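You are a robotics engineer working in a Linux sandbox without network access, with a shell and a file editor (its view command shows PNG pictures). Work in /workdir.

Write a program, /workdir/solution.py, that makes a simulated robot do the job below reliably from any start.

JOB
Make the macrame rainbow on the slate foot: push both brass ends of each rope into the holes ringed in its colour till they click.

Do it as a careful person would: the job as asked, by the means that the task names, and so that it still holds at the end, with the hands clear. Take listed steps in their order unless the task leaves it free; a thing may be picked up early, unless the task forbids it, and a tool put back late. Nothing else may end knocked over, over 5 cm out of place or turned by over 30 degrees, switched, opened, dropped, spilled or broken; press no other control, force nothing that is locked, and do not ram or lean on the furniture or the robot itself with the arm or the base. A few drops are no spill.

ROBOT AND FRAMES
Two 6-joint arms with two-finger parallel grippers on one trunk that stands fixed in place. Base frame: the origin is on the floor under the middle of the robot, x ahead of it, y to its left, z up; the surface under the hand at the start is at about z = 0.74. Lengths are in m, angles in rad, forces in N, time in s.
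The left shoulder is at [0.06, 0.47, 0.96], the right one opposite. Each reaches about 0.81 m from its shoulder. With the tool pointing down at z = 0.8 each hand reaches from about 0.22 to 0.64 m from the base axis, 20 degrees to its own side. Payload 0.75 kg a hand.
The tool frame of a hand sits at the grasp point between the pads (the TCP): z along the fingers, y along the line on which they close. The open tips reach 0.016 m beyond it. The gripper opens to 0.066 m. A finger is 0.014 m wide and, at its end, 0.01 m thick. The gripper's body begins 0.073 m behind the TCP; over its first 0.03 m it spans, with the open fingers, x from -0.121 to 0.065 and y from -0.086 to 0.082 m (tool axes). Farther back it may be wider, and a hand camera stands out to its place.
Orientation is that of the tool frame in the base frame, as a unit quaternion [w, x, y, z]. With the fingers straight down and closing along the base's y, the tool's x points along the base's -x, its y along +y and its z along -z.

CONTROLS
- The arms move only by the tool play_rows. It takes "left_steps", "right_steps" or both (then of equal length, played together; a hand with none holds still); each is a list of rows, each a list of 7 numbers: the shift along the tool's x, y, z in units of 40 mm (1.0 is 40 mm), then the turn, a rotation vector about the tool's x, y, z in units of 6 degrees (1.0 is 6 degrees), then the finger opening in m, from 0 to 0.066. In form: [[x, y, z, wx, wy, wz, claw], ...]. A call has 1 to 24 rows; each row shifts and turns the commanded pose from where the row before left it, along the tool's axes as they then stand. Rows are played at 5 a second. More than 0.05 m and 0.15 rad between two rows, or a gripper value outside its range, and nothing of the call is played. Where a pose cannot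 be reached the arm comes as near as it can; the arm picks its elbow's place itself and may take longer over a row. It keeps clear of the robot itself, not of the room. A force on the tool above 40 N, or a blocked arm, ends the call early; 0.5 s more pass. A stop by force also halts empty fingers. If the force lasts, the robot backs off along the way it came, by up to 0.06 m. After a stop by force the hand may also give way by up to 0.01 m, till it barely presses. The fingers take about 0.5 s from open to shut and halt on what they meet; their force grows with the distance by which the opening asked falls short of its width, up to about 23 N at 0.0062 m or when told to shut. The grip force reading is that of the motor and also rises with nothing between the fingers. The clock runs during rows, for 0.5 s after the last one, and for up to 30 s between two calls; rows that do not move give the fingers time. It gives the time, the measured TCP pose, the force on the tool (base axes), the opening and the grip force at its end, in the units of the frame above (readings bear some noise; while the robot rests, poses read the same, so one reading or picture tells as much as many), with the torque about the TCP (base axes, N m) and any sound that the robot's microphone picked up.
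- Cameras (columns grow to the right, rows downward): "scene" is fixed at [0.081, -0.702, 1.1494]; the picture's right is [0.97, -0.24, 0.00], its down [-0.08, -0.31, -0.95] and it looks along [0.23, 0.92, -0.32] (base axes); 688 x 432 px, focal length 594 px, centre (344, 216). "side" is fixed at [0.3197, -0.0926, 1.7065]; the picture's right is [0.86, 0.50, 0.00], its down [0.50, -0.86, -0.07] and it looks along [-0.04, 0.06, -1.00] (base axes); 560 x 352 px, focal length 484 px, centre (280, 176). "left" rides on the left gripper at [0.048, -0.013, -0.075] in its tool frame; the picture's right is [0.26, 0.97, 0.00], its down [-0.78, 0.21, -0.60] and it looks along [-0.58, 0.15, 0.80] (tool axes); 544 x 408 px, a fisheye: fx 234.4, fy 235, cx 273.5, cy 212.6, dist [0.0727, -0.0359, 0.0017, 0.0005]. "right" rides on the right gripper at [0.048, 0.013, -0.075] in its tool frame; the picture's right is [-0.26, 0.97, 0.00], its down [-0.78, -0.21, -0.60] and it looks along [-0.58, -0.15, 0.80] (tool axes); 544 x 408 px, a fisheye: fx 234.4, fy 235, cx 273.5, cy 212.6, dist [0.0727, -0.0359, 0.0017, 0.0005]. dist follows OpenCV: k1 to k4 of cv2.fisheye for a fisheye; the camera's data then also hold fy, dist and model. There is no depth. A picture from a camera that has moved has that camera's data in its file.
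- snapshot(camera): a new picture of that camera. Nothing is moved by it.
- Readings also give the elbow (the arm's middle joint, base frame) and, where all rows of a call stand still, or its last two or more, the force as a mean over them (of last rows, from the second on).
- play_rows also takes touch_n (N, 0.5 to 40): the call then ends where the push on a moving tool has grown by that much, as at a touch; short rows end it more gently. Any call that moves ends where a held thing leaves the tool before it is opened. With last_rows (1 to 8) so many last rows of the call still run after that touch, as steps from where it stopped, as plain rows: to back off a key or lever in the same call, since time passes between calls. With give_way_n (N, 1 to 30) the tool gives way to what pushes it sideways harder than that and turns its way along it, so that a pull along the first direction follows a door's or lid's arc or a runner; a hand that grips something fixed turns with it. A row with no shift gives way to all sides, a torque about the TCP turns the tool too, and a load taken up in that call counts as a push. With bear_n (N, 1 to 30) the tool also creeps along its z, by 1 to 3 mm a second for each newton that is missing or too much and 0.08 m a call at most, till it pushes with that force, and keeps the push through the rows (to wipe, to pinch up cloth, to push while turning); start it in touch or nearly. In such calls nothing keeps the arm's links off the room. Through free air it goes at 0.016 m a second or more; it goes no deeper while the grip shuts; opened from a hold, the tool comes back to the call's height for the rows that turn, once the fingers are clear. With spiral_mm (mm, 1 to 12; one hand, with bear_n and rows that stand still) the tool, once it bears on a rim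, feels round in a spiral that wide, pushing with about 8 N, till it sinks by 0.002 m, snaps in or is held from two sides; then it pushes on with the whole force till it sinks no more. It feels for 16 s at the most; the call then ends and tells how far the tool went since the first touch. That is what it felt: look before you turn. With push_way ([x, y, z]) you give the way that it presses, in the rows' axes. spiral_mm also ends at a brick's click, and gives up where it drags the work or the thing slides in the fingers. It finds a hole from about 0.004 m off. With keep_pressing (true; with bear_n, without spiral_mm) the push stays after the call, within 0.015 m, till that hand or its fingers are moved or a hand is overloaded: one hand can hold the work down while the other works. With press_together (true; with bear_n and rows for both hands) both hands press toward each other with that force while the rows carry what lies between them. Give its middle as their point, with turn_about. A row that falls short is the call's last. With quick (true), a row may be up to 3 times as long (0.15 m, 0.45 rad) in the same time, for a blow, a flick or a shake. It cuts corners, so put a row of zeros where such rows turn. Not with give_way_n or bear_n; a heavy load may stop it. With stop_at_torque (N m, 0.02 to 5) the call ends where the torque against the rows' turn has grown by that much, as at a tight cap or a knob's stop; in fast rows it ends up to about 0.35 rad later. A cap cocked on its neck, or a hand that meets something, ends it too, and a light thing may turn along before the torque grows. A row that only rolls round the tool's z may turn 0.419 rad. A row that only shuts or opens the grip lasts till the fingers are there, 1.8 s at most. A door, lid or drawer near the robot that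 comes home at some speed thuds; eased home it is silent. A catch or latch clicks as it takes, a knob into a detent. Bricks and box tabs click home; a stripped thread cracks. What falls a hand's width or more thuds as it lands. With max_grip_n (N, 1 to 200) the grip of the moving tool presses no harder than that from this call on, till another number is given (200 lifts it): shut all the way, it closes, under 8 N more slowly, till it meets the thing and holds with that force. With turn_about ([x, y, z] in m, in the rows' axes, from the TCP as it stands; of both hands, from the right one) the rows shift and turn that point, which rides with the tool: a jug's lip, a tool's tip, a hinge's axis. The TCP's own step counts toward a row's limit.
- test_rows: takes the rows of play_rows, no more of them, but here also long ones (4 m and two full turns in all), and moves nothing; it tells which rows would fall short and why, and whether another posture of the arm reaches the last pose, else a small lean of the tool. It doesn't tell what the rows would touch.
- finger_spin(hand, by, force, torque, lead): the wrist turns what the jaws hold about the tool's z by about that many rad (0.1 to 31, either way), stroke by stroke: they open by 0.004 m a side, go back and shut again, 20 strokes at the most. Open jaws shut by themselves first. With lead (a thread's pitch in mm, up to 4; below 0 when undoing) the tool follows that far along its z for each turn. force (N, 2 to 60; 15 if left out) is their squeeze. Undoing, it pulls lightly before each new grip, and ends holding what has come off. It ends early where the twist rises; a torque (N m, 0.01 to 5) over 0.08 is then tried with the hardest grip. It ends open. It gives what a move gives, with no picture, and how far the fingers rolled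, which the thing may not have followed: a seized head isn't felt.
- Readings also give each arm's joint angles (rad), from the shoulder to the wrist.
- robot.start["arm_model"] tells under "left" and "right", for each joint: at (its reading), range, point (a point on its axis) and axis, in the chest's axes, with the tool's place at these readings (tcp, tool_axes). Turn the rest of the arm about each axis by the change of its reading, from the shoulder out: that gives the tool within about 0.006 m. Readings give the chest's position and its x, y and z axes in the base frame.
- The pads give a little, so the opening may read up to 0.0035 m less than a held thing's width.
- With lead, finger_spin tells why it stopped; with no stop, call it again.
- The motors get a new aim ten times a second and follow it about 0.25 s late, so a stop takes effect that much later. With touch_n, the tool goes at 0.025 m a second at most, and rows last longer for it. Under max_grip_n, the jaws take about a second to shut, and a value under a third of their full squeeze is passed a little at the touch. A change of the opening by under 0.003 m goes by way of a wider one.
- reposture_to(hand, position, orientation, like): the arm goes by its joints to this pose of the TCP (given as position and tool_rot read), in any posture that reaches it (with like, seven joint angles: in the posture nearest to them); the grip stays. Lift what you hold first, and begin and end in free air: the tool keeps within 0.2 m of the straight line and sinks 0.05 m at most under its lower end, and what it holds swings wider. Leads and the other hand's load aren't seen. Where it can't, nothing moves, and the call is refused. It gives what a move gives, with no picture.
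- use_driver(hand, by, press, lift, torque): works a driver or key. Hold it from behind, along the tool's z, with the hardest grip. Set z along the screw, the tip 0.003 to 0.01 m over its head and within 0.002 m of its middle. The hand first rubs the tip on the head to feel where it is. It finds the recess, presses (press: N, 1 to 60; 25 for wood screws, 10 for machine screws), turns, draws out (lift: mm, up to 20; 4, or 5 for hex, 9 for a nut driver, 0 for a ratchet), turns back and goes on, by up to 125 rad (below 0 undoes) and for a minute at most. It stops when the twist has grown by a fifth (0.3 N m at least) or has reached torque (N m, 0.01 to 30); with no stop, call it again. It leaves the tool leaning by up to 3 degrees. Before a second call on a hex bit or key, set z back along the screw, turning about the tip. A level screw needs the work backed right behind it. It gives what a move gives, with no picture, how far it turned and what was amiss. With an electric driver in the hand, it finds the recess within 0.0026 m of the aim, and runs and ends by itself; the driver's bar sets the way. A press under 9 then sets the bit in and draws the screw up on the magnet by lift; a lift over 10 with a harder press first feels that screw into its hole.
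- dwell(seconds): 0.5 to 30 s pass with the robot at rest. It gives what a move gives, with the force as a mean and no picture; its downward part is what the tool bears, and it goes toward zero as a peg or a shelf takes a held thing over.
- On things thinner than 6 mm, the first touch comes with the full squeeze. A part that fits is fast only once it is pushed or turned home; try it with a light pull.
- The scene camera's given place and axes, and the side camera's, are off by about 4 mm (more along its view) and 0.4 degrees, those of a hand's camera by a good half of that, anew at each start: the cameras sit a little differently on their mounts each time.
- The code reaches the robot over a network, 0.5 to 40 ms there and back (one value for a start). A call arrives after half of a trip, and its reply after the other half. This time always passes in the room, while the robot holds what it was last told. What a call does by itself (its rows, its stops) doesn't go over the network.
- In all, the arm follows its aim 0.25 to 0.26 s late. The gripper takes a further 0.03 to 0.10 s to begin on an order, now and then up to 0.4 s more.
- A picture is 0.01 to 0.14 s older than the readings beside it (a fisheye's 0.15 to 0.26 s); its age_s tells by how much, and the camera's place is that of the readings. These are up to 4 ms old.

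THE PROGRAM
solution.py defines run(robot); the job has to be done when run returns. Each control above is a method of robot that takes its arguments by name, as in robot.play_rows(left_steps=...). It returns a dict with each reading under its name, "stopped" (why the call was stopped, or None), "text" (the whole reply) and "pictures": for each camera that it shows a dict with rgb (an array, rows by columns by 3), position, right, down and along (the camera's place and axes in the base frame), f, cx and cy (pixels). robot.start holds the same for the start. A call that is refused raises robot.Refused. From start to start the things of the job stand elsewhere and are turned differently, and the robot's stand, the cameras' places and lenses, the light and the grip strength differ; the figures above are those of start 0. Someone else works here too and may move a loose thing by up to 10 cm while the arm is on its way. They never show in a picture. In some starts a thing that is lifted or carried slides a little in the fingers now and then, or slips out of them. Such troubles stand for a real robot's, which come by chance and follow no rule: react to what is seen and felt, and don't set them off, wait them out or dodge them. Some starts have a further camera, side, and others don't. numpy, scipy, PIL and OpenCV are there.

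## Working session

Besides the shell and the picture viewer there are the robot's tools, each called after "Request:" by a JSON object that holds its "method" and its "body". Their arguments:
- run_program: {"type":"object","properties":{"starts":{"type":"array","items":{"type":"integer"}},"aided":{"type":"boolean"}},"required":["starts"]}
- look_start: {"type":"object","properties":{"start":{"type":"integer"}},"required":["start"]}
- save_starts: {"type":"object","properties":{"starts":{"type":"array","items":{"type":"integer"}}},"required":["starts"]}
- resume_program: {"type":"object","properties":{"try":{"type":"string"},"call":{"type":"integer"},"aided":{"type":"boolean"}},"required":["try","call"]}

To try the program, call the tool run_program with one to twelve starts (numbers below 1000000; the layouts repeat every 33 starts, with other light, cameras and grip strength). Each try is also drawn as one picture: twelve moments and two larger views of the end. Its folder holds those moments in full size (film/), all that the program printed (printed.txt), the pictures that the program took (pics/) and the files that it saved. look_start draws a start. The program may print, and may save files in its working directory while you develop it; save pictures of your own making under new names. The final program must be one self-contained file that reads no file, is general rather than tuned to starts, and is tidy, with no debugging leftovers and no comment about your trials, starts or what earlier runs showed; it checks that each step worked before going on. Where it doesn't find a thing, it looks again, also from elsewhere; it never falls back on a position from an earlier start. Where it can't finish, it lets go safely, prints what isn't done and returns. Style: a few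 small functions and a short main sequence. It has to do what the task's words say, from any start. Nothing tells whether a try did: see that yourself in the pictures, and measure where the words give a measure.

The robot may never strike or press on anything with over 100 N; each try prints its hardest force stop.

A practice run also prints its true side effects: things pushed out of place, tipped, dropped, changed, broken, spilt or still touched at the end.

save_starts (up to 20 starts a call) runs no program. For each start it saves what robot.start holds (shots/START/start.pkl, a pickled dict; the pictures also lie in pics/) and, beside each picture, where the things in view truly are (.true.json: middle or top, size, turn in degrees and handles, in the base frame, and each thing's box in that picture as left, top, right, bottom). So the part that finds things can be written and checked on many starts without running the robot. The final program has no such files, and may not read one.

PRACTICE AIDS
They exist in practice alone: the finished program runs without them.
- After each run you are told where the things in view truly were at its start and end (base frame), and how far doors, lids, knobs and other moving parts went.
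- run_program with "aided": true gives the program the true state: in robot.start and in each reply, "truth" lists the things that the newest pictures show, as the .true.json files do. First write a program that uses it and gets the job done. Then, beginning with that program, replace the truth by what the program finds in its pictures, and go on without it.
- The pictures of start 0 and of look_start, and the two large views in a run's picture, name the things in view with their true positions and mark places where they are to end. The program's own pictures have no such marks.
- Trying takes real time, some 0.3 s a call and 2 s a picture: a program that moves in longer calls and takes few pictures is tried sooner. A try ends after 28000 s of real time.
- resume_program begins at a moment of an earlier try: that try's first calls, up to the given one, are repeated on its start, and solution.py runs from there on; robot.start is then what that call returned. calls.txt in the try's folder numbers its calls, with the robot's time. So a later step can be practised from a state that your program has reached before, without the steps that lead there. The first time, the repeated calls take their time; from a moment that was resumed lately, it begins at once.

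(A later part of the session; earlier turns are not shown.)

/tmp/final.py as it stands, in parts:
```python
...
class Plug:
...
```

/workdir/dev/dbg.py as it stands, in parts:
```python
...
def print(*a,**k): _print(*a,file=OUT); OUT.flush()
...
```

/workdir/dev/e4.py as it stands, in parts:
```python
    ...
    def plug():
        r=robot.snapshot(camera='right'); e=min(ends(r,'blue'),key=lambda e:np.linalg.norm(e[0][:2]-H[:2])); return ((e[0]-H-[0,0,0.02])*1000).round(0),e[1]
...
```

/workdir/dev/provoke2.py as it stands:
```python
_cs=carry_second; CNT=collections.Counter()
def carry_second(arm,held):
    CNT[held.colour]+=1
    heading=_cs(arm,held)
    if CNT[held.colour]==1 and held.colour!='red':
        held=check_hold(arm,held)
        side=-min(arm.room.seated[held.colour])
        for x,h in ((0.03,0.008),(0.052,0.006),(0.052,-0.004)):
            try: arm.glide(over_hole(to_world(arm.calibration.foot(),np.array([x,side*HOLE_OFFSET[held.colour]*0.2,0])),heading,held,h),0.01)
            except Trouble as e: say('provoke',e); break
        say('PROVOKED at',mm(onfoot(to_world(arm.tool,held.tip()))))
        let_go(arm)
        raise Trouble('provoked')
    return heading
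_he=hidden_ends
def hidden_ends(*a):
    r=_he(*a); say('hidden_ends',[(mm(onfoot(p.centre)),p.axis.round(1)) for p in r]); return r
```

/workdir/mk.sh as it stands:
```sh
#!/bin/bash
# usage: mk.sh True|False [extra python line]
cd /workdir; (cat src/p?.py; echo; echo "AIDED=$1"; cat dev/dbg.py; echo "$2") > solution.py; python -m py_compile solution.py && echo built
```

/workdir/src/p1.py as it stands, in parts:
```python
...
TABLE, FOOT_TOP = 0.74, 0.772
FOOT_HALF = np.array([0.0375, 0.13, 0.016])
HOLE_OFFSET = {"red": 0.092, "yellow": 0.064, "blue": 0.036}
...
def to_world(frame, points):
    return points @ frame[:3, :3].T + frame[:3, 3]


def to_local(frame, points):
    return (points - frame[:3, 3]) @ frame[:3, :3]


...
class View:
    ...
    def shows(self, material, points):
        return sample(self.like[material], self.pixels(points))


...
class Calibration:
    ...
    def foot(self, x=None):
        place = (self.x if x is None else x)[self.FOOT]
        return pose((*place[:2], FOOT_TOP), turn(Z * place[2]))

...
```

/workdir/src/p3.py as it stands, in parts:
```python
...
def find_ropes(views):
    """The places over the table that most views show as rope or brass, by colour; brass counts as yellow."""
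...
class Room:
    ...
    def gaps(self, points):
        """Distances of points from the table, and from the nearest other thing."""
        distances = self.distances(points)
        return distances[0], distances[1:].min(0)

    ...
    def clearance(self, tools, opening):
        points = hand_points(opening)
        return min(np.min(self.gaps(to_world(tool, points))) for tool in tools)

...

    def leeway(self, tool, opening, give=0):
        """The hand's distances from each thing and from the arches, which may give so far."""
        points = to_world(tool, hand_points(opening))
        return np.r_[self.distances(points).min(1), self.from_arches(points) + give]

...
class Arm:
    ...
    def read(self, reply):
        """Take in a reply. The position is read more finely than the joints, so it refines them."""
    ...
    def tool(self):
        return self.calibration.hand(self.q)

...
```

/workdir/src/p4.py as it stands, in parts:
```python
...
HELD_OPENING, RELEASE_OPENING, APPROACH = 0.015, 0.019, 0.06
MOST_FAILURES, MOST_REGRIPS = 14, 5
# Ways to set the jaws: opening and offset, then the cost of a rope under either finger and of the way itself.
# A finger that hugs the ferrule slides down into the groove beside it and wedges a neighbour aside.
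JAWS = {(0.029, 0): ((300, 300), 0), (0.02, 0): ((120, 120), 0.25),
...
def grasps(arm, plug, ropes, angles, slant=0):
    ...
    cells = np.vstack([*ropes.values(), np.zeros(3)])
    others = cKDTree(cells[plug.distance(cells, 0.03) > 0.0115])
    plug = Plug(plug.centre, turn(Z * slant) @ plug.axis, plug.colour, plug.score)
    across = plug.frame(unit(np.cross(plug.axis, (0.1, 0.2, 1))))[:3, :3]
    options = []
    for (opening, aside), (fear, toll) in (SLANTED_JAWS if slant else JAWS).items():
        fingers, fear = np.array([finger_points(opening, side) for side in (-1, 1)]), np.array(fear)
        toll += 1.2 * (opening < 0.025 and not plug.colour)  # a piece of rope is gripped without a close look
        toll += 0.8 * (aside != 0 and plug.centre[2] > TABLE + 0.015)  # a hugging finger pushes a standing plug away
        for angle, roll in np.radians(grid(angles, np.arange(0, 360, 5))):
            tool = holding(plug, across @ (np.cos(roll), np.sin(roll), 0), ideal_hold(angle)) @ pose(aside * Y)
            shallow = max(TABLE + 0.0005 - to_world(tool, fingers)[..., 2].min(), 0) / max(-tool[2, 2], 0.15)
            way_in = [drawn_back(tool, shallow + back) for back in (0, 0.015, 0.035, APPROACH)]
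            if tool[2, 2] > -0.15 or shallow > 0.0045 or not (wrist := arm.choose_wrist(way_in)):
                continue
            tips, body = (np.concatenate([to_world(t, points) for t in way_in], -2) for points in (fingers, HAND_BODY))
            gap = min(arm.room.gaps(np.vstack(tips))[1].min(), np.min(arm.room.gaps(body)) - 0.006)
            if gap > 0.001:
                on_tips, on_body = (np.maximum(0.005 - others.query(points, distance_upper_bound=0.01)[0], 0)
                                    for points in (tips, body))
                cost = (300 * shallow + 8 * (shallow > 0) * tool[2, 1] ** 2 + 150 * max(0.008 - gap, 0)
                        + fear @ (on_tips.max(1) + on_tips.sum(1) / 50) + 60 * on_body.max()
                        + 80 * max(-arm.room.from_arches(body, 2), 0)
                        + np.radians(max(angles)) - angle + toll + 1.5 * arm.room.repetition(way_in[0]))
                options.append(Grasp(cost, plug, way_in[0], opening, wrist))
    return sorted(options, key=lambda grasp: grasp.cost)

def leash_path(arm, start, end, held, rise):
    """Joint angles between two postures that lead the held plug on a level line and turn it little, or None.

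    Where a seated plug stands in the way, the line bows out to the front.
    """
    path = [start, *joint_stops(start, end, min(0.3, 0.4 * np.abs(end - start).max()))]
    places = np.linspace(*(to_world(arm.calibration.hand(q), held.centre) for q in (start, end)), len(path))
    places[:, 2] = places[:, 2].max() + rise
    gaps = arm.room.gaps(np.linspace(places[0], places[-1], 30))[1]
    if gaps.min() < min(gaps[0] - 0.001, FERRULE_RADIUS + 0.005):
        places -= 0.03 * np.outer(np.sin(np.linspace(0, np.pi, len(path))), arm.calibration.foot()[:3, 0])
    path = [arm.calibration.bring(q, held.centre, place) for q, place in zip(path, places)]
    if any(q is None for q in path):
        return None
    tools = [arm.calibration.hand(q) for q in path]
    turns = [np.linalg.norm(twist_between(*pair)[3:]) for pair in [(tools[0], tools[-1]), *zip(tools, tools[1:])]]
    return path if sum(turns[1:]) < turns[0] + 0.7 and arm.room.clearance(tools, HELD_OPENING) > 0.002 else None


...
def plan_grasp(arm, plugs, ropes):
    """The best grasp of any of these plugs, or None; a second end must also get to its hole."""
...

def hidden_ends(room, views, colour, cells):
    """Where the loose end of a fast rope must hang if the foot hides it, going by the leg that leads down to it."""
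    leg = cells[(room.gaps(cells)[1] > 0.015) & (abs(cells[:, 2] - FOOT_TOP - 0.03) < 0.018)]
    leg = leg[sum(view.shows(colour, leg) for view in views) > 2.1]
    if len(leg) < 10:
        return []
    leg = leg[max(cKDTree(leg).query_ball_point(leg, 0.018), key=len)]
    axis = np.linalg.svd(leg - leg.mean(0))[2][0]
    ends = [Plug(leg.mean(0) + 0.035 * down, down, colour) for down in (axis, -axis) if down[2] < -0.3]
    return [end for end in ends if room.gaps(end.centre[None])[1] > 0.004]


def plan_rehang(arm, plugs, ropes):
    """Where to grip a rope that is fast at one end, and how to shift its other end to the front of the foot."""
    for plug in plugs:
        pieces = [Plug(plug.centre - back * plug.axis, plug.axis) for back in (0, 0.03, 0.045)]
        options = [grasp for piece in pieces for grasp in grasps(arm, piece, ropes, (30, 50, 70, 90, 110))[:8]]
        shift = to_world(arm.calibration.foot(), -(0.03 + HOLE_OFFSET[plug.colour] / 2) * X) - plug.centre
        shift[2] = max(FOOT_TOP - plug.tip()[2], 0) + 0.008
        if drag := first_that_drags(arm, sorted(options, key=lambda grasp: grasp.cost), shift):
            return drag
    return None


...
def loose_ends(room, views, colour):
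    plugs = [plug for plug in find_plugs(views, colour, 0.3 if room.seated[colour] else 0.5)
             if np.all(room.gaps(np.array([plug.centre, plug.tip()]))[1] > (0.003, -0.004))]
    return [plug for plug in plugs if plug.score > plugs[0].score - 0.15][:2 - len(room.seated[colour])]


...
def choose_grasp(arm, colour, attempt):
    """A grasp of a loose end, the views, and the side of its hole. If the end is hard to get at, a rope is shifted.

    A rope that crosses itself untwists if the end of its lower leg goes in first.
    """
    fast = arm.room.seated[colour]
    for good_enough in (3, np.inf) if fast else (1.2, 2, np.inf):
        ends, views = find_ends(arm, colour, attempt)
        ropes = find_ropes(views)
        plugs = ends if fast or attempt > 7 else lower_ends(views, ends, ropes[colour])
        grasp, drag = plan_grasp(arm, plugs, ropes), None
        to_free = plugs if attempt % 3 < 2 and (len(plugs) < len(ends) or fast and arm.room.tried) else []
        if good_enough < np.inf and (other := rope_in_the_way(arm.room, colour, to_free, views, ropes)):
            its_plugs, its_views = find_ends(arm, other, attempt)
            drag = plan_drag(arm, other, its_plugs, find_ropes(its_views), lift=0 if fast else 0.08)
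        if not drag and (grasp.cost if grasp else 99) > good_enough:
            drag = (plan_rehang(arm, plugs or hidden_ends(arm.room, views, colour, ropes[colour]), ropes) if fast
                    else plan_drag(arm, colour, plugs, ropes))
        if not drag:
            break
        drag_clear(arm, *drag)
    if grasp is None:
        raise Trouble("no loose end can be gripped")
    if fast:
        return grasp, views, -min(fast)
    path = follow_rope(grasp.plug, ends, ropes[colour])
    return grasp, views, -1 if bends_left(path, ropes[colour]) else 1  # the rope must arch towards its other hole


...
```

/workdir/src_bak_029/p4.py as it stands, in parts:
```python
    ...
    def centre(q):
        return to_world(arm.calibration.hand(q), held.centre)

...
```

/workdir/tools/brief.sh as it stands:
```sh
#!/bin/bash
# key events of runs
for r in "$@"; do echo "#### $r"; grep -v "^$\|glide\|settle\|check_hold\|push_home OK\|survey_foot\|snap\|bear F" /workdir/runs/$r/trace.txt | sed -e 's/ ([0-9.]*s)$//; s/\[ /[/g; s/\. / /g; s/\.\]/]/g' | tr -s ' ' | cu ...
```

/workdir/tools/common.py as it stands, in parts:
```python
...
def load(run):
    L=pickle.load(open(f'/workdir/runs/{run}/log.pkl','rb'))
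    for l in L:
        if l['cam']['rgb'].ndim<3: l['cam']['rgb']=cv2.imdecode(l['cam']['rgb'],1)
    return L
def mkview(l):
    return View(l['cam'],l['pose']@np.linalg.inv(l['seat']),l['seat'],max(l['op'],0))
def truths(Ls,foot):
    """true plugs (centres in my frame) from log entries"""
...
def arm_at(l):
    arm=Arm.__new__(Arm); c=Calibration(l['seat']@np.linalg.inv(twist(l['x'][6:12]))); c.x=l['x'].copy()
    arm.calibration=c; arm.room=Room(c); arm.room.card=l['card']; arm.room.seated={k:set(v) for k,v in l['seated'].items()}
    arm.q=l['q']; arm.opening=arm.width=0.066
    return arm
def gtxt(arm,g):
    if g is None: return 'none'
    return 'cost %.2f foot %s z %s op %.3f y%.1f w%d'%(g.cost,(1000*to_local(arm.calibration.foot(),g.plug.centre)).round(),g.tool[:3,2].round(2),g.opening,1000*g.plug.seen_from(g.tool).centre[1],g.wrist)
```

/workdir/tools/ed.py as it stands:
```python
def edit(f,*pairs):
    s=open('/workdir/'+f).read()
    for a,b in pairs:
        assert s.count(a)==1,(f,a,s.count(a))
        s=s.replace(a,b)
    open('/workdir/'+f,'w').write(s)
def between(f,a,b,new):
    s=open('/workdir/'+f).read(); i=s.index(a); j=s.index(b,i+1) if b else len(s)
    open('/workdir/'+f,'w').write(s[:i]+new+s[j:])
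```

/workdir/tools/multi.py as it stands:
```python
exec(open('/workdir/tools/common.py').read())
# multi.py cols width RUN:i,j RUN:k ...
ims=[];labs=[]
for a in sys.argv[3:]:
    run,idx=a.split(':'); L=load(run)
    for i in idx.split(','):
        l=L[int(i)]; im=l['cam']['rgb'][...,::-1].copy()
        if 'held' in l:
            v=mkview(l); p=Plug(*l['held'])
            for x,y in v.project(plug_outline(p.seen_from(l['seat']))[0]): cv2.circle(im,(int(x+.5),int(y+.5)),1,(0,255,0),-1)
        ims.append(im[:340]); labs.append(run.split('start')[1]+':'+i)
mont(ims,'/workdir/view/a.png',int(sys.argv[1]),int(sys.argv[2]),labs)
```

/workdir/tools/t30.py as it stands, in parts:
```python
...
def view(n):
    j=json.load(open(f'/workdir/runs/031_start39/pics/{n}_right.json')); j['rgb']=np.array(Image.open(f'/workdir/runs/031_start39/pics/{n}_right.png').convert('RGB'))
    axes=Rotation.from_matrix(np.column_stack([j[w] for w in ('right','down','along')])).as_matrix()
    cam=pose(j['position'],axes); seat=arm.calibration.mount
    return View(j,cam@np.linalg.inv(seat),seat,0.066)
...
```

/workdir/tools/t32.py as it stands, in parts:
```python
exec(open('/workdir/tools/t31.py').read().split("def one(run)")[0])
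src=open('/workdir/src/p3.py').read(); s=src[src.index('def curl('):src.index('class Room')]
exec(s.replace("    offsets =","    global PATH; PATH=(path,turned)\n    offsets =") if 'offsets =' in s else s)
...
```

```bash
cd /workdir && python - <<'EOF'
exec(open('/workdir/tools/ed.py').read())
between('src/p4.py','def hidden_ends','def plan_rehang',
'''def hidden_ends(room, views, colour, cells):
    """Where the loose end of a fast rope may hang unseen: under the leg that comes down away from its holes."""
    x, y, z = to_local(room.calibration.foot(), cells).T
    leg = cells[(np.hypot(x, abs(y) - HOLE_OFFSET[colour]) > 0.02) & (abs(z - 0.03) < 0.015)]
    leg = leg[(room.gaps(leg)[1] > 0.015) & (sum(view.shows(colour, leg) for view in views) > 2.1)]
    if len(leg) < 10:
        return []
    thickest = max(cKDTree(leg).query_ball_point(leg, 0.018), key=len)
    return [Plug(leg[thickest].mean(0) - 0.035 * Z, -Z, colour, DOUBTFUL)]


''')
edit('src/p4.py',
("""    for plug in plugs:
        pieces = [Plug(plug.centre - back""","""    for plug in sorted(plugs, key=lambda plug: -plug.score):
        pieces = [Plug(plug.centre - back"""),
("plugs or hidden_ends(","plugs + hidden_ends("),
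("MOST_FAILURES, MOST_REGRIPS = 14, 5\n","MOST_FAILURES, MOST_REGRIPS = 14, 5\nDOUBTFUL = 0.55  # a plug that scores less is often something else\n"),
("""        toll += 0.8 * (aside != 0 and plug.centre[2] > TABLE + 0.015)  # a hugging finger pushes a standing plug away
""","""        toll += 0.8 * (aside != 0 and plug.centre[2] > TABLE + 0.015)  # a hugging finger pushes a standing plug away
        toll += 3 * (0 < plug.score < DOUBTFUL)
"""),
("""            if gap > 0.001:
                on_tips""","""            if gap > 0.001 and not arm.room.behind_arch(tool):
                on_tips"""))
edit('src/p3.py',
('''    def leeway(self''','''    def behind_arch(self, tool):
        """Whether the fingers come from behind a finished arch, which they would catch on their way to the front."""
        tips, roots = to_local(self.calibration.foot(), to_world(tool, np.outer([0, -0.07], Z)))
        return len(max(self.seated.values(), key=len)) == 2 and abs(tips[1]) < FOOT_HALF[1] and roots[0] > -0.01

    def leeway(self'''))
EOF
awk 'length>120' src/*.py
cat > tools/t63.py <<'EOF'
exec(open('/workdir/tools/common.py').read())
for a in sys.argv[1:]:
  run,col,idx=a.split(':'); L=load(run)
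  for i in map(int,idx.split(',')):
        l=L[i]
        views=[mkview(L[k]) for k in l['survey']]; arm=arm_at(l)
        T=[to_local(l['foot'],p) for n,p,t in truths([L[k] for k in l['survey']],l['foot']) if n==col]
        ropes=find_ropes(views); e=hidden_ends(arm.room,views,col,ropes[col]); plugs=loose_ends(arm.room,views,col)
        print(run,i,'true',T,'hidden',[to_local(l['foot'],p.centre) for p in e],'seen',[(round(p.score,2),to_local(l['foot'],p.centre)) for p in plugs])
        print('    grasp',gtxt(arm,plan_grasp(arm,plugs,ropes)))
        d=plan_rehang(arm,plugs+e,ropes)
        print('    rehang',d and gtxt(arm,d[0]), d and d[1][-1][:3,3]-d[0].tool[:3,3])
EOF
python tools/t63.py 061_start619:blue:127,131,135 062_start604:blue:102 062_start619:yellow:76,82,89,96 062_start601:yellow:55,62,69,75,82
```

```text
061_start619 127 true [array([ 0.048, -0.003, -0.005]), array([0.   , 0.036, 0.006])] hidden [array([ 0.038, -0.01 , -0.002])] seen []
    grasp none
    rehang cost 3.02 foot [ 38. -10.  28.] z [ 0.86  0.37 -0.34] op 0.020 y0.0 w-1 [-0.083 -0.024  0.037]
061_start619 131 true [array([ 0.048, -0.003, -0.005]), array([0.   , 0.036, 0.006])] hidden [array([ 0.042, -0.015, -0.001])] seen []
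    grasp none
    rehang cost 3.72 foot [ 42. -15.  44.] z [ 0.86  0.37 -0.34] op 0.020 y0.0 w-1 [-0.089 -0.022  0.036]
061_start619 135 true [array([ 0.048, -0.003, -0.005]), array([0.   , 0.036, 0.006])] hidden [array([ 0.039, -0.01 , -0.004])] seen []
    grasp none
    rehang cost 2.89 foot [ 39. -10.  26.] z [ 0.86  0.37 -0.34] op 0.020 y0.0 w-1 [-0.084 -0.025  0.039]
062_start604 102 true [array([-0.   , -0.036,  0.006]), array([0.037, 0.005, 0.008])] hidden [array([ 0.038,  0.009, -0.001])] seen []
    grasp none
    rehang cost 3.30 foot [38.  9. 29.] z [ 0.93 -0.11 -0.34] op 0.020 y-0.0 w1 [-0.086 -0.006  0.036]
062_start619 76 true [array([ 0.049,  0.003, -0.013]), array([0.   , 0.064, 0.006])] hidden [array([ 0.039,  0.002, -0.003])] seen [(np.float64(0.39), array([0.042, 0.002, 0.014]))]
    grasp cost 3.77 foot [42.  2. 14.] z [ 0.85  0.35 -0.41] op 0.029 y0.0 w-1
    rehang cost 1.01 foot [39.  2. 27.] z [ 0.86  0.37 -0.34] op 0.029 y0.0 w-1 [-0.092 -0.041  0.038]
062_start619 82 true [array([ 0.049,  0.003, -0.013]), array([0.   , 0.064, 0.006])] hidden [array([ 0.042, -0.002, -0.005])] seen [(np.float64(0.42), array([ 0.027, -0.006,  0.103]))]
    grasp cost 4.03 foot [ 27.  -6. 103.] z [ 0.47  0.05 -0.88] op 0.020 y-0.0 w1
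    rehang cost 2.88 foot [42. -2. 25.] z [ 0.89  0.3  -0.34] op 0.029 y0.0 w1 [-0.096 -0.039  0.04 ]
062_start619 89 true [array([ 0.049,  0.04 , -0.014]), array([0.   , 0.064, 0.006])] hidden [array([ 0.037,  0.029, -0.001])] seen [(np.float64(0.36), array([-0.172, -0.089, -0.011]))]
    grasp cost 3.00 foot [-172.  -89.  -11.] z [ 0.13  0.05 -0.99] op 0.029 y0.0 w1
    rehang cost 4.04 foot [37. 29. 44.] z [ 0.83  0.45 -0.34] op 0.020 y0.0 w-1 [-0.08  -0.065  0.036]
062_start619 96 true [array([ 0.049,  0.04 , -0.014]), array([0.   , 0.064, 0.006])] hidden [array([ 0.038,  0.024, -0.004])] seen [(np.float64(0.45), array([0.038, 0.028, 0.023]))]
    grasp cost 4.89 foot [38. 28. 23.] z [ 0.77  0.53 -0.34] op 0.020 y0.0 w-1
    rehang cost 3.03 foot [38. 24. 26.] z [ 0.78  0.52 -0.34] op 0.029 y-0.0 w-1 [-0.083 -0.061  0.039]
062_start601 55 true [array([-0.001, -0.064,  0.006]), array([ 0.05 , -0.004, -0.013])] hidden [array([ 0.039, -0.003, -0.003])] seen [(np.float64(0.49), array([ 0.04 , -0.004,  0.022]))]
    grasp cost 3.40 foot [40. -4. 22.] z [ 0.95 -0.18 -0.26] op 0.029 y0.0 w1
    rehang cost 0.90 foot [39. -3. 27.] z [ 0.92 -0.19 -0.34] op 0.029 y0.0 w1 [-0.098  0.021  0.038]
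062_start601 62 true [array([-0.001, -0.064,  0.006]), array([ 0.05 , -0.004, -0.013])] hidden [array([ 0.042, -0.003, -0.003])] seen [(np.float64(0.53), array([ 0.039, -0.004,  0.025]))]
    grasp cost 3.19 foot [39. -4. 25.] z [ 0.95 -0.16 -0.28] op 0.029 y0.0 w1
    rehang cost 0.93 foot [42. -3. 27.] z [ 0.92 -0.19 -0.34] op 0.029 y0.0 w1 [-0.102  0.021  0.038]
062_start601 69 true [array([-0.001, -0.064,  0.006]), array([ 0.037, -0.013,  0.009])] hidden [array([ 0.028, -0.01 , -0.005])] seen [(np.float64(0.52), array([ 0.029, -0.011,  0.024]))]
    grasp cost 3.29 foot [ 29. -11.  24.] z [ 0.94 -0.23 -0.27] op 0.029 y0.0 w1
    rehang cost 0.86 foot [ 28. -10.  25.] z [ 0.9  -0.27 -0.34] op 0.029 y-0.0 w1 [-0.087  0.026  0.04 ]
062_start601 75 true [array([-0.001, -0.064,  0.006]), array([ 0.037, -0.013,  0.009])] hidden [array([ 0.027, -0.01 , -0.005])] seen [(np.float64(0.64), array([ 0.03 , -0.011,  0.022]))]
    grasp cost 0.40 foot [ 30. -11.  22.] z [ 0.9  -0.35 -0.28] op 0.029 y-0.0 w-1
    rehang cost 1.05 foot [10. -4. 62.] z [ 0.83 -0.53 -0.2 ] op 0.029 y0.0 w-1 [-0.088  0.028  0.01 ]
062_start601 82 true [array([-0.001, -0.064,  0.006]), array([ 0.037, -0.013,  0.009])] hidden [array([ 0.031, -0.01 , -0.006])] seen [(np.float64(0.52), array([ 0.03 , -0.011,  0.022]))]
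    grasp cost 3.86 foot [ 30. -11.  22.] z [ 0.92 -0.29 -0.28] op 0.020 y-0.0 w1
    rehang cost 1.45 foot [ 31. -10.  24.] z [ 0.93 -0.11 -0.34] op 0.029 y0.0 w1 [-0.089  0.026  0.041]
```

```bash
cd /workdir && tools/brief.sh 062_start601 | sed -n 110,200p | grep -v "recover\|inspect"; python tools/multi.py 4 480 062_start601:83,85,86,87,88,89,91,94
```

```text
[621 704s v126] loose_ends yellow 0.60@[474 34 748][0.9 -0.5 0 ]
[628 712s v128] loose_ends yellow 0.71@[363 71 760][0.1 0.6 -0.8]
[628 712s v128] plan_grasp cost 1.94 at [363 71 760] (foot [-201 70 -12]) ax [0.14 0.63 -0.77] z [0.52 -0.05 -0.85] op 0.020 y-0.0 wrist 1
[631 717s v129] refine_plug moved [7.7 0.1 -1.7] score 0.25 close 0.00
[633 719s v130] sidestep 0.0 score 0.01
yellow rope: the fingers closed on nothing, or on the wrong thing
[667 760s v135] loose_ends yellow 0.87@[476 32 747][0.9 -0.5 -0 ]
[667 760s v135] plan_grasp none
[667 760s v135] plan_rehang none
yellow rope: no loose end can be gripped
[687 778s v140] loose_ends yellow 0.89@[476 32 748][0.9 -0.5 -0 ]
[687 778s v140] plan_grasp none
[687 778s v140] plan_rehang none
yellow rope: no loose end can be gripped
[713 802s v148] loose_ends blue 
[713 802s v148] plan_grasp none
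[713 802s v148] plan_drag cost 0.30 at [313 -106 748] (foot [-153 -108 -24]) ax [-0.89 0.45 0 ] z [0.02 0.04 -1 ] op 0.029 y-0.0 wrist 1 shift [ 20 -220 8] n2
[729 837s v148] drag_clear done
[750 854s v154] loose_ends blue 0.71@[415 -280 749][0.8 0.5 -0.1]
[756 860s v156] loose_ends blue 0.79@[415 -280 749][0.8 0.5 -0 ] 0.64@[363 -231 748][0.6 0.8 -0 ]
[756 860s v156] plan_grasp cost 0.53 at [415 -280 749] (foot [ 23 -205 -23]) ax [0.84 0.54 -0.04] z [0.4 0.4 -0.83] op 0.021 y3.5 wrist -1
[756 860s v156] bends_left False
[762 869s v157] refine_plug moved [0.7 -0.2 -1.1] score 0.82 close 0.86
[764 871s v158] sidestep 0.4 score 0.89
[775 886s v159] pick_up held [4.9 -0 17.1] ang 55 fit 0.53 w 0.0142
[792 906s v161] carry_first heading 16 side 1
[793 906s v162] FOOT MOVED [0.4999 -0.0922 -0.5375] [0.551 -0.0642 -0.6518]
blue rope: the plug has slid too far between the fingers
 [802 922.6 reposture_to] {'heard': 'pop'}
 [808 927.6 reposture_to] {'heard': 'thud'}
[812 932s v165] FOOT MOVED [0.551 -0.0642 -0.6518] [0.3643 0.0052 -0.7338]
[828 948s v169] loose_ends blue 
[828 948s v169] plan_grasp none
[828 948s v169] plan_drag none
blue rope: no loose end can be gripped
blue rope: an end of the red rope has come out
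[845 965s v174] loose_ends red 0.34@[351 52 801][0.8 -0.4 -0.4]
[848 968s v175] loose_ends red 
[848 968s v175] plan_grasp none
[848 968s v175] hidden_ends [(array([-60.9, 60.5, 12.5]), array([0.5, 0.8, -0.4]))]
[848 968s v175] plan_rehang cost 6.27 at [338 56 803] (foot [-55 20 31]) ax [0.5 0.76 -0.41] z [-0.3 0.67 -0.68] op 0.020 y0.0 wrist 1 shift [-51.7 -34.9 8 ]
red rope: something is in the fingers' way
[874 1004s v178] loose_ends red 0.65@[318 107 753][-0.4 0.8 -0.5]
[877 1007s v179] loose_ends red 0.80@[318 106 754][-0.3 0.8 -0.5]
[877 1007s v179] plan_grasp cost 2.54 at [318 106 754] (foot [-103 44 -18]) ax [-0.34 0.82 -0.46] z [0.28 0.51 -0.81] op 0.021 y-3.5 wrist 1
[880 1011s v180] refine_plug moved [-0.5 -0.4 0.5] score 0.90 close 0.89
[885 1018s v181] sidestep 0.5 score 0.55
[896 1031s v182] pick_up held [-2 0 12.4] ang 46 fit 0.55 w 0.0144
[901 1036s v182] carry_second heading 28
[914 1052s v184] enter_hole probe -1.5 depth 4.7 tip [-0 -91.5 -4.7]
 [918 1057.5 play_rows] {'right hand out of reach, approached as far as the arm can': "row 4 (row 4: the arm would meet the robot's body; short by 0.0 m and 0.0 rad)"}
 [919 1058.2 play_rows] {'right hand out of reach, approached as far as the arm can': "row 1 (row 1: the arm would meet the robot's body; short by 0.0 m and 0.0 rad)"}
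 [920 1058.9 play_rows] {'right hand out of reach, approached as far as the arm can': "row 1 (row 1: the arm would meet the robot's body; short by 0.0 m and 0.017 rad)"}
 [921 1059.6 play_rows] {'right hand out of reach, approached as far as the arm can': "row 1 (row 1: the arm would meet the robot's body; short by 0.0 m and 0.017 rad)"}
 [922 1060.3 play_rows] {'right hand out of reach, approached as far as the arm can': "row 1 (row 1: the arm would meet the robot's body; short by 0.0 m and 0.017 rad)"}
 [924 1061.7 play_rows] {'right hand out of reach, approached as far as the arm can': "row 1 (row 1: the arm would meet the robot's body; short by 0.0 m and 0.0 rad)"}
[925 1062s v184] press True depth 13.9
[952 1087s v191] loose_ends blue 0.69@[284 80 749][0.6 0.8 -0.1] 0.60@[326 36 748][0.8 0.6 -0 ]
[955 1090s v192] loose_ends blue 0.81@[284 81 748][0.7 0.8 -0 ] 0.76@[327 36 748][0.8 0.6 -0 ]
[955 1090s v192] plan_grasp none
[955 1090s v192] plan_drag cost 4.50 at [235 8 748] (foot [-100 -84 -24]) ax [-0.7 0.71 0 ] z [-0.26 0.1 -0.96] op 0.038 y0.0 wrist 1 shift [-0 60 8] n2
blue rope: something is in the fingers' way
[983 1128s v197] loose_ends blue 0.72@[284 80 748][0.6 0.8 -0 ] 0.59@[326 36 749][0.8 0.6 -0 ]
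[986 1130s v198] loose_ends blue 0.82@[284 80 748][0.6 0.8 -0 ] 0.71@[326 35 748][0.8 0.6 -0 ]
[986 1130s v198] plan_grasp none
[986 1130s v198] plan_drag cost 2.67 at [260 -10 748] (foot [-69 -80 -24]) ax [-0.89 0.45 0 ] z [0.02 0.04 -1 ] op 0.038 y0.0 wrist 1 shift [-0 60 8] n2
[1004 1166s v198] drag_clear done
[1022 1179s v204] loose_ends blue 0.80@[324 113 748][0.9 0.3 -0.1] 0.73@[341 62 749][1 0.2 -0 ]
[1022 1179s v204] plan_grasp none
[1022 1179s v204] plan_drag cost 3.60 at [301 51 748] (foot [-79 -8 -24]) ax [-0.99 0.15 0 ] z [0.01 0.05 -1 ] op 0.038 y-0.0 wrist 1 shift [-60 -60 8] n2
[1039 1215s v204] drag_clear done
[1061 1233s v210] loose_ends blue 0.86@[276 51 748][1 0.1 -0 ]
[1061 1233s v210] plan_grasp none
blue rope: no loose end can be gripped
[1077 1248s v215] loose_ends blue 0.83@[276 51 748][1 0.1 -0 ] 0.77@[280 -2 748][1 -0 -0.1]
[1077 1248s v215] plan_grasp none
[1077 1248s v215] plan_drag none
```

View /workdir/view/a.png

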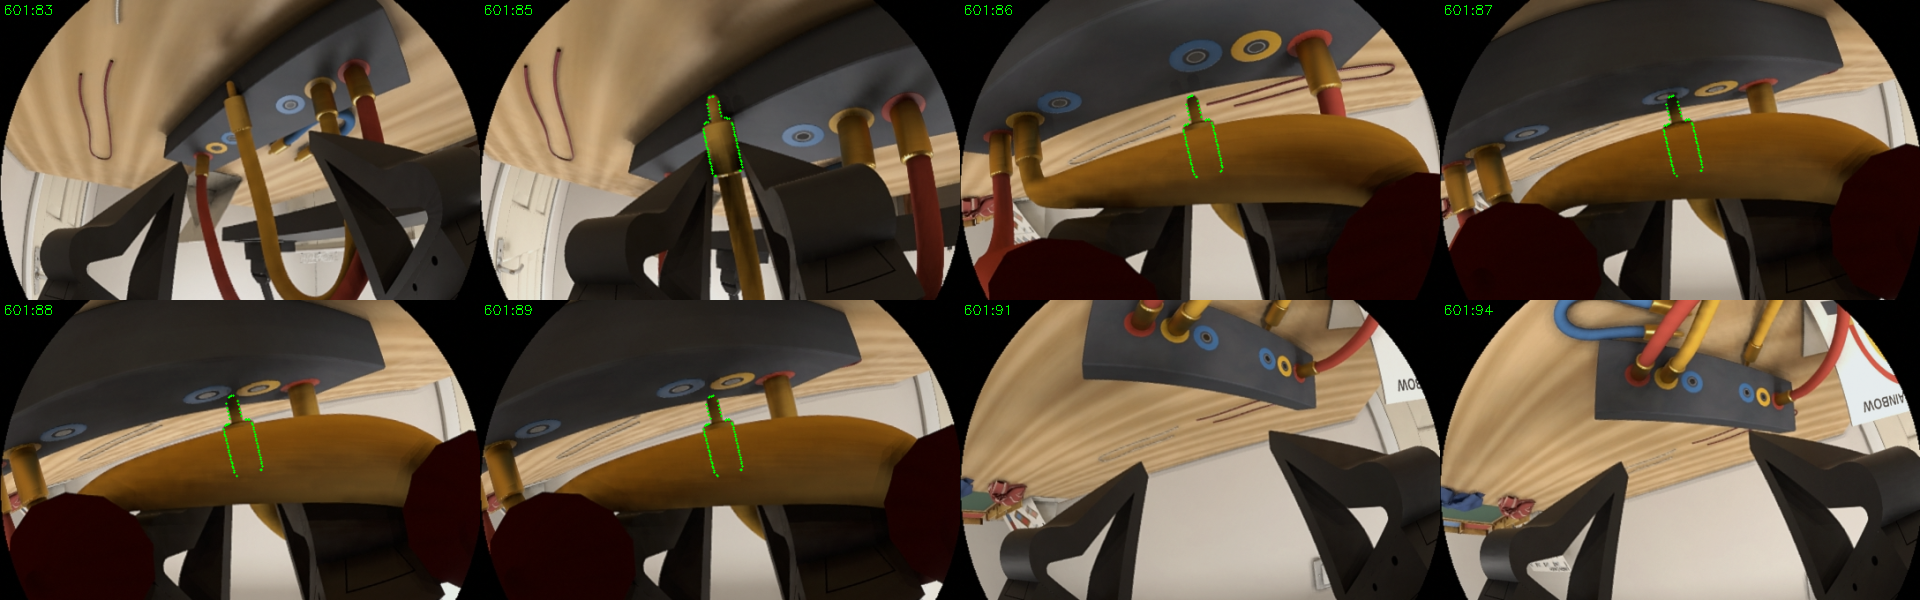

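```bash
cd /workdir && cat > tools/turnstat.py <<'EOF'
exec(open('/workdir/tools/common.py').read())
R=[]
for d in sorted(glob.glob('/workdir/runs/0*/log.pkl')):
    run=d.split('/')[3]
    if int(run[:3])<54: continue
    L=pickle.load(open(d,'rb'))
    for i,l in enumerate(L[:-1]):
        if 'pick_up' in l['fn'] and 'check_hold' in l['fn'] and any(len(s)==1 for s in l['seated'].values()) and 'plug_one_end' in L[i+1]['fn'] and 'check_hold' in L[i+1]['fn']:
            a,b=l['tool'],L[i+1]['tool']; r=Rotation.from_matrix(b[:3,:3]@a[:3,:3].T).as_rotvec()
            R.append((round(np.degrees(np.linalg.norm(r))),round(np.degrees(r[2])),run,i))
R.sort(); print(len(R),np.percentile([r[0] for r in R],[50,90,97])); print(*R[-12:],sep='\n')
EOF
python tools/turnstat.py
```

```text
217 [27.   54.   62.04]
(58, 15, '060_start589', 72)
(58, 17, '059_start553', 26)
(60, -36, '059_start556', 99)
(61, 16, '061_start619', 32)
(61, 49, '059_start554', 29)
(63, 13, '062_start601', 182)
(64, 33, '059_start533', 29)
(65, -51, '054_start253', 33)
(65, 38, '057_start323', 49)
(70, 32, '058_start267', 23)
(90, -87, '062_start670', 65)
(148, -144, '062_start601', 85)
```

```bash
cd /workdir && python - <<'EOF'
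exec(open('/workdir/tools/ed.py').read())
edit('src/p4.py',
("""    return path if sum(turns[1:]) < turns[0] + 0.7 and arm.room.clearance(tools, HELD_OPENING) > 0.002 else None
""","""    winds_rope = sum(turns[1:]) > min(turns[0] + 0.7, 2.1)
    return None if winds_rope or arm.room.clearance(tools, HELD_OPENING) < 0.002 else path
"""))
EOF
sed -i "s/ and held.colour!='red'//" dev/provoke2.py
./mk.sh True "G['max']=30
$(cat dev/provoke2.py)"
```

```text
built
```

Request:
{"method": "run_program", "body": {"starts": [601,604,619,596,602,605,607,609], "aided": true}}

```text
start 601: the program ran to its end; ended at 1150 s after 956 calls; force stops 0; side effects: none; picture: runs/063_start601/film.png
truly, at the start (base frame, m): blue rope middle [0.413, -0.144, 0.747]; blue rope brass end middle [0.391, -0.085, 0.748], turned 179.0 degrees; blue rope brass end middle [0.431, -0.083, 0.748], turned -178.0 degrees; yellow rope middle [0.354, -0.096, 0.748]; yellow rope brass end middle [0.337, -0.013, 0.748], turned 180.0 degrees; yellow rope brass end middle [0.377, -0.012, 0.748], turned -179.0 degrees; red rope middle [0.293, -0.159, 0.747]; red rope brass end middle [0.256, -0.063, 0.748], turned 20.0 degrees; red rope brass end middle [0.294, -0.05, 0.748], turned -159.0 degrees; rainbow picture card middle [0.456, 0.158, 0.803], turned -92.0 degrees; slate rainbow foot middle [0.515, -0.139, 0.756], turned -100.0 degrees; white cord middle [0.666, -0.288, 0.741]; maroon cord middle [0.666, -0.002, 0.741]
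truly, at the end (base frame, m): blue rope middle [0.513, -0.14, 0.838]; blue rope brass end middle [0.504, -0.174, 0.778], turned -13.0 degrees; blue rope brass end middle [0.519, -0.105, 0.778], turned -38.0 degrees; yellow rope middle [0.512, -0.141, 0.858]; yellow rope brass end middle [0.499, -0.202, 0.779], turned -6.0 degrees; yellow rope brass end middle [0.525, -0.077, 0.778], turned -8.0 degrees; red rope middle [0.525, -0.148, 0.875]; red rope brass end middle [0.493, -0.229, 0.778], turned 24.0 degrees; red rope brass end middle [0.53, -0.05, 0.778], turned -7.0 degrees; slate rainbow foot middle [0.512, -0.14, 0.756], turned -102.0 degrees; white cord middle [0.666, -0.288, 0.741]
SEATED {'red': {1, -1}, 'yellow': {1, -1}, 'blue': {1, -1}}

start 604: the program ran to its end; ended at 1095 s after 877 calls; force stops 0; side effects: none; picture: runs/063_start604/film.png
truly, at the start (base frame, m): blue rope middle [0.343, 0.016, 0.747]; blue rope brass end middle [0.346, 0.081, 0.748], turned -31.0 degrees; blue rope brass end middle [0.382, 0.063, 0.748], turned 155.0 degrees; yellow rope middle [0.289, -0.056, 0.753]; yellow rope brass end middle [0.265, 0.021, 0.748], turned -3.0 degrees; yellow rope brass end middle [0.305, 0.021, 0.748], turned -175.0 degrees; red rope middle [0.221, -0.101, 0.747]; red rope brass end middle [0.19, 0.0, 0.748], turned 9.0 degrees; red rope brass end middle [0.229, 0.004, 0.748], turned -174.0 degrees; slate rainbow foot middle [0.461, -0.052, 0.756], turned -90.0 degrees; rainbow picture card middle [0.518, 0.2, 0.803], turned -87.0 degrees; white cord middle [0.616, -0.188, 0.741]; maroon cord middle [0.616, 0.098, 0.741]
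truly, at the end (base frame, m): blue rope middle [0.461, -0.048, 0.838]; blue rope brass end middle [0.46, -0.087, 0.778], turned 24.0 degrees; blue rope brass end middle [0.461, -0.016, 0.779], turned -2.0 degrees; yellow rope middle [0.447, -0.054, 0.855]; yellow rope brass end middle [0.462, 0.012, 0.778], turned 34.0 degrees; yellow rope brass end middle [0.459, -0.114, 0.778], turned 0.0 degrees; red rope middle [0.473, -0.055, 0.874]; red rope brass end middle [0.459, -0.143, 0.778], turned 6.0 degrees; red rope brass end middle [0.462, 0.041, 0.778], turned -25.0 degrees; slate rainbow foot middle [0.461, -0.051, 0.756], turned -91.0 degrees; white cord middle [0.616, -0.188, 0.741]; rainbow picture card middle [0.518, 0.2, 0.803], turned -87.0 degrees
SEATED {'red': {1, -1}, 'yellow': {1, -1}, 'blue': {1, -1}}

start 619: the program ran to its end; ended at 887 s after 730 calls; force stops 0; side effects: none; picture: runs/063_start619/film.png
truly, at the start (base frame, m): blue rope middle [0.341, -0.115, 0.756]; blue rope brass end middle [0.355, -0.051, 0.756], turned -178.0 degrees; blue rope brass end middle [0.4, -0.084, 0.748], turned -168.0 degrees; yellow rope middle [0.339, -0.045, 0.747]; yellow rope brass end middle [0.296, 0.03, 0.748], turned 75.0 degrees; yellow rope brass end middle [0.335, 0.04, 0.748], turned -163.0 degrees; red rope middle [0.265, -0.102, 0.747]; red rope brass end middle [0.201, -0.02, 0.748], turned 32.0 degrees; red rope brass end middle [0.236, 0.0, 0.748], turned -151.0 degrees; slate rainbow foot middle [0.504, -0.158, 0.756], turned -68.0 degrees; rainbow picture card middle [0.478, 0.145, 0.803], turned -103.0 degrees; white cord middle [0.616, -0.288, 0.741]; maroon cord middle [0.616, -0.002, 0.741]
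truly, at the end (base frame, m): blue rope middle [0.499, -0.163, 0.838]; blue rope brass end middle [0.511, -0.194, 0.778], turned 49.0 degrees; blue rope brass end middle [0.486, -0.128, 0.779], turned 44.0 degrees; yellow rope middle [0.496, -0.162, 0.858]; yellow rope brass end middle [0.521, -0.221, 0.778], turned 25.0 degrees; yellow rope brass end middle [0.477, -0.102, 0.778], turned 27.0 degrees; red rope middle [0.516, -0.153, 0.852]; red rope brass end middle [0.467, -0.075, 0.778], turned 47.0 degrees; red rope brass end middle [0.531, -0.246, 0.778], turned 10.0 degrees; slate rainbow foot middle [0.499, -0.161, 0.756], turned -69.0 degrees; white cord middle [0.616, -0.288, 0.741]; maroon cord middle [0.616, -0.002, 0.741]; rainbow picture card middle [0.478, 0.145, 0.803], turned -103.0 degrees
SEATED {'red': {1, -1}, 'yellow': {1, -1}, 'blue': {1, -1}}

start 596: the program ran to its end; ended at 898 s after 763 calls; force stops 0; side effects: none; picture: runs/063_start596/film.png
truly, at the start (base frame, m): blue rope middle [0.397, -0.155, 0.747]; blue rope brass end middle [0.382, -0.094, 0.748], turned -115.0 degrees; blue rope brass end middle [0.421, -0.096, 0.748], turned 177.0 degrees; yellow rope middle [0.346, -0.049, 0.747]; yellow rope brass end middle [0.338, 0.036, 0.748], turned -24.0 degrees; yellow rope brass end middle [0.377, 0.03, 0.748], turned 175.0 degrees; red rope middle [0.267, -0.077, 0.747]; red rope brass end middle [0.262, 0.028, 0.748], turned -3.0 degrees; red rope brass end middle [0.301, 0.025, 0.748], turned 174.0 degrees; rainbow picture card middle [0.425, 0.189, 0.803], turned -95.0 degrees; slate rainbow foot middle [0.512, -0.08, 0.756], turned -96.0 degrees; maroon cord middle [0.616, 0.048, 0.741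]; white cord middle [0.616, -0.238, 0.741]
truly, at the end (base frame, m): blue rope middle [0.511, -0.079, 0.838]; blue rope brass end middle [0.506, -0.116, 0.778], turned -7.0 degrees; blue rope brass end middle [0.514, -0.045, 0.778], turned -6.0 degrees; yellow rope middle [0.511, -0.08, 0.858]; yellow rope brass end middle [0.502, -0.143, 0.778], turned -9.0 degrees; yellow rope brass end middle [0.517, -0.017, 0.778], turned -8.0 degrees; red rope middle [0.519, -0.083, 0.876]; red rope brass end middle [0.499, -0.171, 0.778], turned 29.0 degrees; red rope brass end middle [0.521, 0.01, 0.778], turned 8.0 degrees; slate rainbow foot middle [0.51, -0.08, 0.756], turned -97.0 degrees; white cord middle [0.616, -0.238, 0.741]; rainbow picture card middle [0.425, 0.189, 0.803], turned -95.0 degrees
SEATED {'red': {1, -1}, 'yellow': {1, -1}, 'blue': {1, -1}}

start 602: the program ran to its end; ended at 1201 s after 958 calls; force stops 0; side effects: none; picture: runs/063_start602/film.png
truly, at the start (base frame, m): blue rope middle [0.353, -0.089, 0.747]; blue rope brass end middle [0.333, -0.028, 0.748], turned -117.0 degrees; blue rope brass end middle [0.373, -0.028, 0.748], turned -179.0 degrees; yellow rope middle [0.331, -0.036, 0.752]; yellow rope brass end middle [0.311, 0.045, 0.748], turned 3.0 degrees; yellow rope brass end middle [0.351, 0.047, 0.748], turned -177.0 degrees; red rope middle [0.258, -0.115, 0.747]; red rope brass end middle [0.203, -0.025, 0.748], turned 22.0 degrees; red rope brass end middle [0.24, -0.011, 0.748], turned -160.0 degrees; slate rainbow foot middle [0.461, -0.093, 0.756], turned -99.0 degrees; rainbow picture card middle [0.488, 0.177, 0.803], turned -107.0 degrees; white cord middle [0.616, -0.238, 0.741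]; maroon cord middle [0.616, 0.048, 0.741]
truly, at the end (base frame, m): blue rope middle [0.437, -0.103, 0.838]; blue rope brass end middle [0.438, -0.139, 0.778], turned 0.0 degrees; blue rope brass end middle [0.435, -0.068, 0.778], turned 12.0 degrees; yellow rope middle [0.424, -0.108, 0.853]; yellow rope brass end middle [0.439, -0.167, 0.778], turned -19.0 degrees; yellow rope brass end middle [0.435, -0.039, 0.78], turned -1.0 degrees; red rope middle [0.438, -0.103, 0.877]; red rope brass end middle [0.44, -0.195, 0.778], turned -25.0 degrees; red rope brass end middle [0.434, -0.012, 0.778], turned 0.0 degrees; slate rainbow foot middle [0.437, -0.103, 0.756], turned -88.0 degrees; white cord middle [0.616, -0.238, 0.741]; maroon cord middle [0.616, 0.048, 0.741]; rainbow picture card middle [0.488, 0.177, 0.803], turned -107.0 degrees
SEATED {'red': {1, -1}, 'yellow': {1, -1}, 'blue': {1, -1}}

start 605: the program ran to its end; ended at 918 s after 756 calls; force stops 0; side effects: none; picture: runs/063_start605/film.png
truly, at the start (base frame, m): blue rope middle [0.368, -0.187, 0.747]; blue rope brass end middle [0.407, -0.137, 0.748], turned -16.0 degrees; blue rope brass end middle [0.369, -0.123, 0.748], turned -22.0 degrees; yellow rope middle [0.343, -0.065, 0.747]; yellow rope brass end middle [0.353, 0.019, 0.748], turned -20.0 degrees; yellow rope brass end middle [0.391, 0.006, 0.748], turned -20.0 degrees; red rope middle [0.275, -0.155, 0.747]; red rope brass end middle [0.244, -0.054, 0.748], turned 8.0 degrees; red rope brass end middle [0.283, -0.05, 0.748], turned -174.0 degrees; rainbow picture card middle [0.514, 0.127, 0.803], turned -81.0 degrees; slate rainbow foot middle [0.506, -0.17, 0.756], turned -110.0 degrees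; maroon cord middle [0.616, -0.002, 0.741]; white cord middle [0.616, -0.288, 0.741]
truly, at the end (base frame, m): blue rope middle [0.504, -0.17, 0.838]; blue rope brass end middle [0.516, -0.137, 0.778], turned 138.0 degrees; blue rope brass end middle [0.491, -0.204, 0.778], turned 158.0 degrees; yellow rope middle [0.505, -0.171, 0.858]; yellow rope brass end middle [0.481, -0.23, 0.778], turned -15.0 degrees; yellow rope brass end middle [0.527, -0.111, 0.778], turned -14.0 degrees; red rope middle [0.509, -0.173, 0.877]; red rope brass end middle [0.471, -0.256, 0.779], turned -16.0 degrees; red rope brass end middle [0.537, -0.085, 0.778], turned -23.0 degrees; slate rainbow foot middle [0.504, -0.17, 0.756], turned -111.0 degrees
SEATED {'red': {1, -1}, 'yellow': {1, -1}, 'blue': {1, -1}}

start 607: the program ran to its end; ended at 1015 s after 838 calls; force stops 0; side effects: none; picture: runs/063_start607/film.png
truly, at the start (base frame, m): blue rope middle [0.382, -0.002, 0.747]; blue rope brass end middle [0.338, 0.044, 0.748], turned 24.0 degrees; blue rope brass end middle [0.374, 0.061, 0.748], turned -154.0 degrees; yellow rope middle [0.291, -0.096, 0.747]; yellow rope brass end middle [0.284, -0.012, 0.748], turned -18.0 degrees; yellow rope brass end middle [0.323, -0.017, 0.748], turned 175.0 degrees; red rope middle [0.198, -0.035, 0.747]; red rope brass end middle [0.217, 0.069, 0.748], turned -19.0 degrees; red rope brass end middle [0.254, 0.054, 0.748], turned 158.0 degrees; slate rainbow foot middle [0.46, -0.059, 0.756], turned -84.0 degrees; rainbow picture card middle [0.464, 0.206, 0.803], turned -94.0 degrees; white cord middle [0.616, -0.238, 0.741]
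truly, at the end (base frame, m): blue rope middle [0.439, -0.065, 0.838]; blue rope brass end middle [0.435, -0.101, 0.778], turned -5.0 degrees; blue rope brass end middle [0.44, -0.03, 0.778], turned -21.0 degrees; yellow rope middle [0.435, -0.06, 0.858]; yellow rope brass end middle [0.433, -0.128, 0.779], turned 3.0 degrees; yellow rope brass end middle [0.442, -0.002, 0.778], turned 0.0 degrees; red rope middle [0.422, -0.08, 0.871]; red rope brass end middle [0.444, 0.026, 0.778], turned 177.0 degrees; red rope brass end middle [0.431, -0.157, 0.778], turned 154.0 degrees; slate rainbow foot middle [0.438, -0.065, 0.756], turned -94.0 degrees; white cord middle [0.591, -0.27, 0.741]; rainbow picture card middle [0.464, 0.206, 0.803], turned -94.0 degrees
SEATED {'red': {1, -1}, 'yellow': {1, -1}, 'blue': {1, -1}}

start 609: the program ran to its end; ended at 1054 s after 852 calls; force stops 0; side effects: none; picture: runs/063_start609/film.png
truly, at the start (base frame, m): blue rope middle [0.319, -0.036, 0.747]; blue rope brass end middle [0.335, 0.026, 0.748], turned -127.0 degrees; blue rope brass end middle [0.369, 0.004, 0.748], turned 148.0 degrees; yellow rope middle [0.364, -0.129, 0.76]; yellow rope brass end middle [0.385, -0.202, 0.749], turned -34.0 degrees; yellow rope brass end middle [0.426, -0.184, 0.749], turned -20.0 degrees; red rope middle [0.278, -0.047, 0.758]; red rope brass end middle [0.193, 0.016, 0.748], turned 38.0 degrees; red rope brass end middle [0.223, 0.044, 0.749], turned -4.0 degrees; rainbow picture card middle [0.506, 0.149, 0.803], turned -87.0 degrees; slate rainbow foot middle [0.493, -0.115, 0.756], turned -78.0 degrees; maroon cord middle [0.616, 0.048, 0.741]; white cord middle [0.616, -0.238, 0.741]
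truly, at the end (base frame, m): blue rope middle [0.491, -0.117, 0.838]; blue rope brass end middle [0.497, -0.152, 0.778], turned -21.0 degrees; blue rope brass end middle [0.483, -0.082, 0.778], turned 8.0 degrees; yellow rope middle [0.514, -0.109, 0.848]; yellow rope brass end middle [0.477, -0.054, 0.778], turned 158.0 degrees; yellow rope brass end middle [0.502, -0.179, 0.778], turned 170.0 degrees; red rope middle [0.494, -0.117, 0.874]; red rope brass end middle [0.508, -0.206, 0.779], turned 43.0 degrees; red rope brass end middle [0.472, -0.027, 0.779], turned 9.0 degrees; slate rainbow foot middle [0.49, -0.117, 0.756], turned -79.0 degrees; white cord middle [0.616, -0.238, 0.741]; rainbow picture card middle [0.506, 0.149, 0.803], turned -87.0 degrees
SEATED {'red': {1, -1}, 'yellow': {1, -1}, 'blue': {1, -1}}
```

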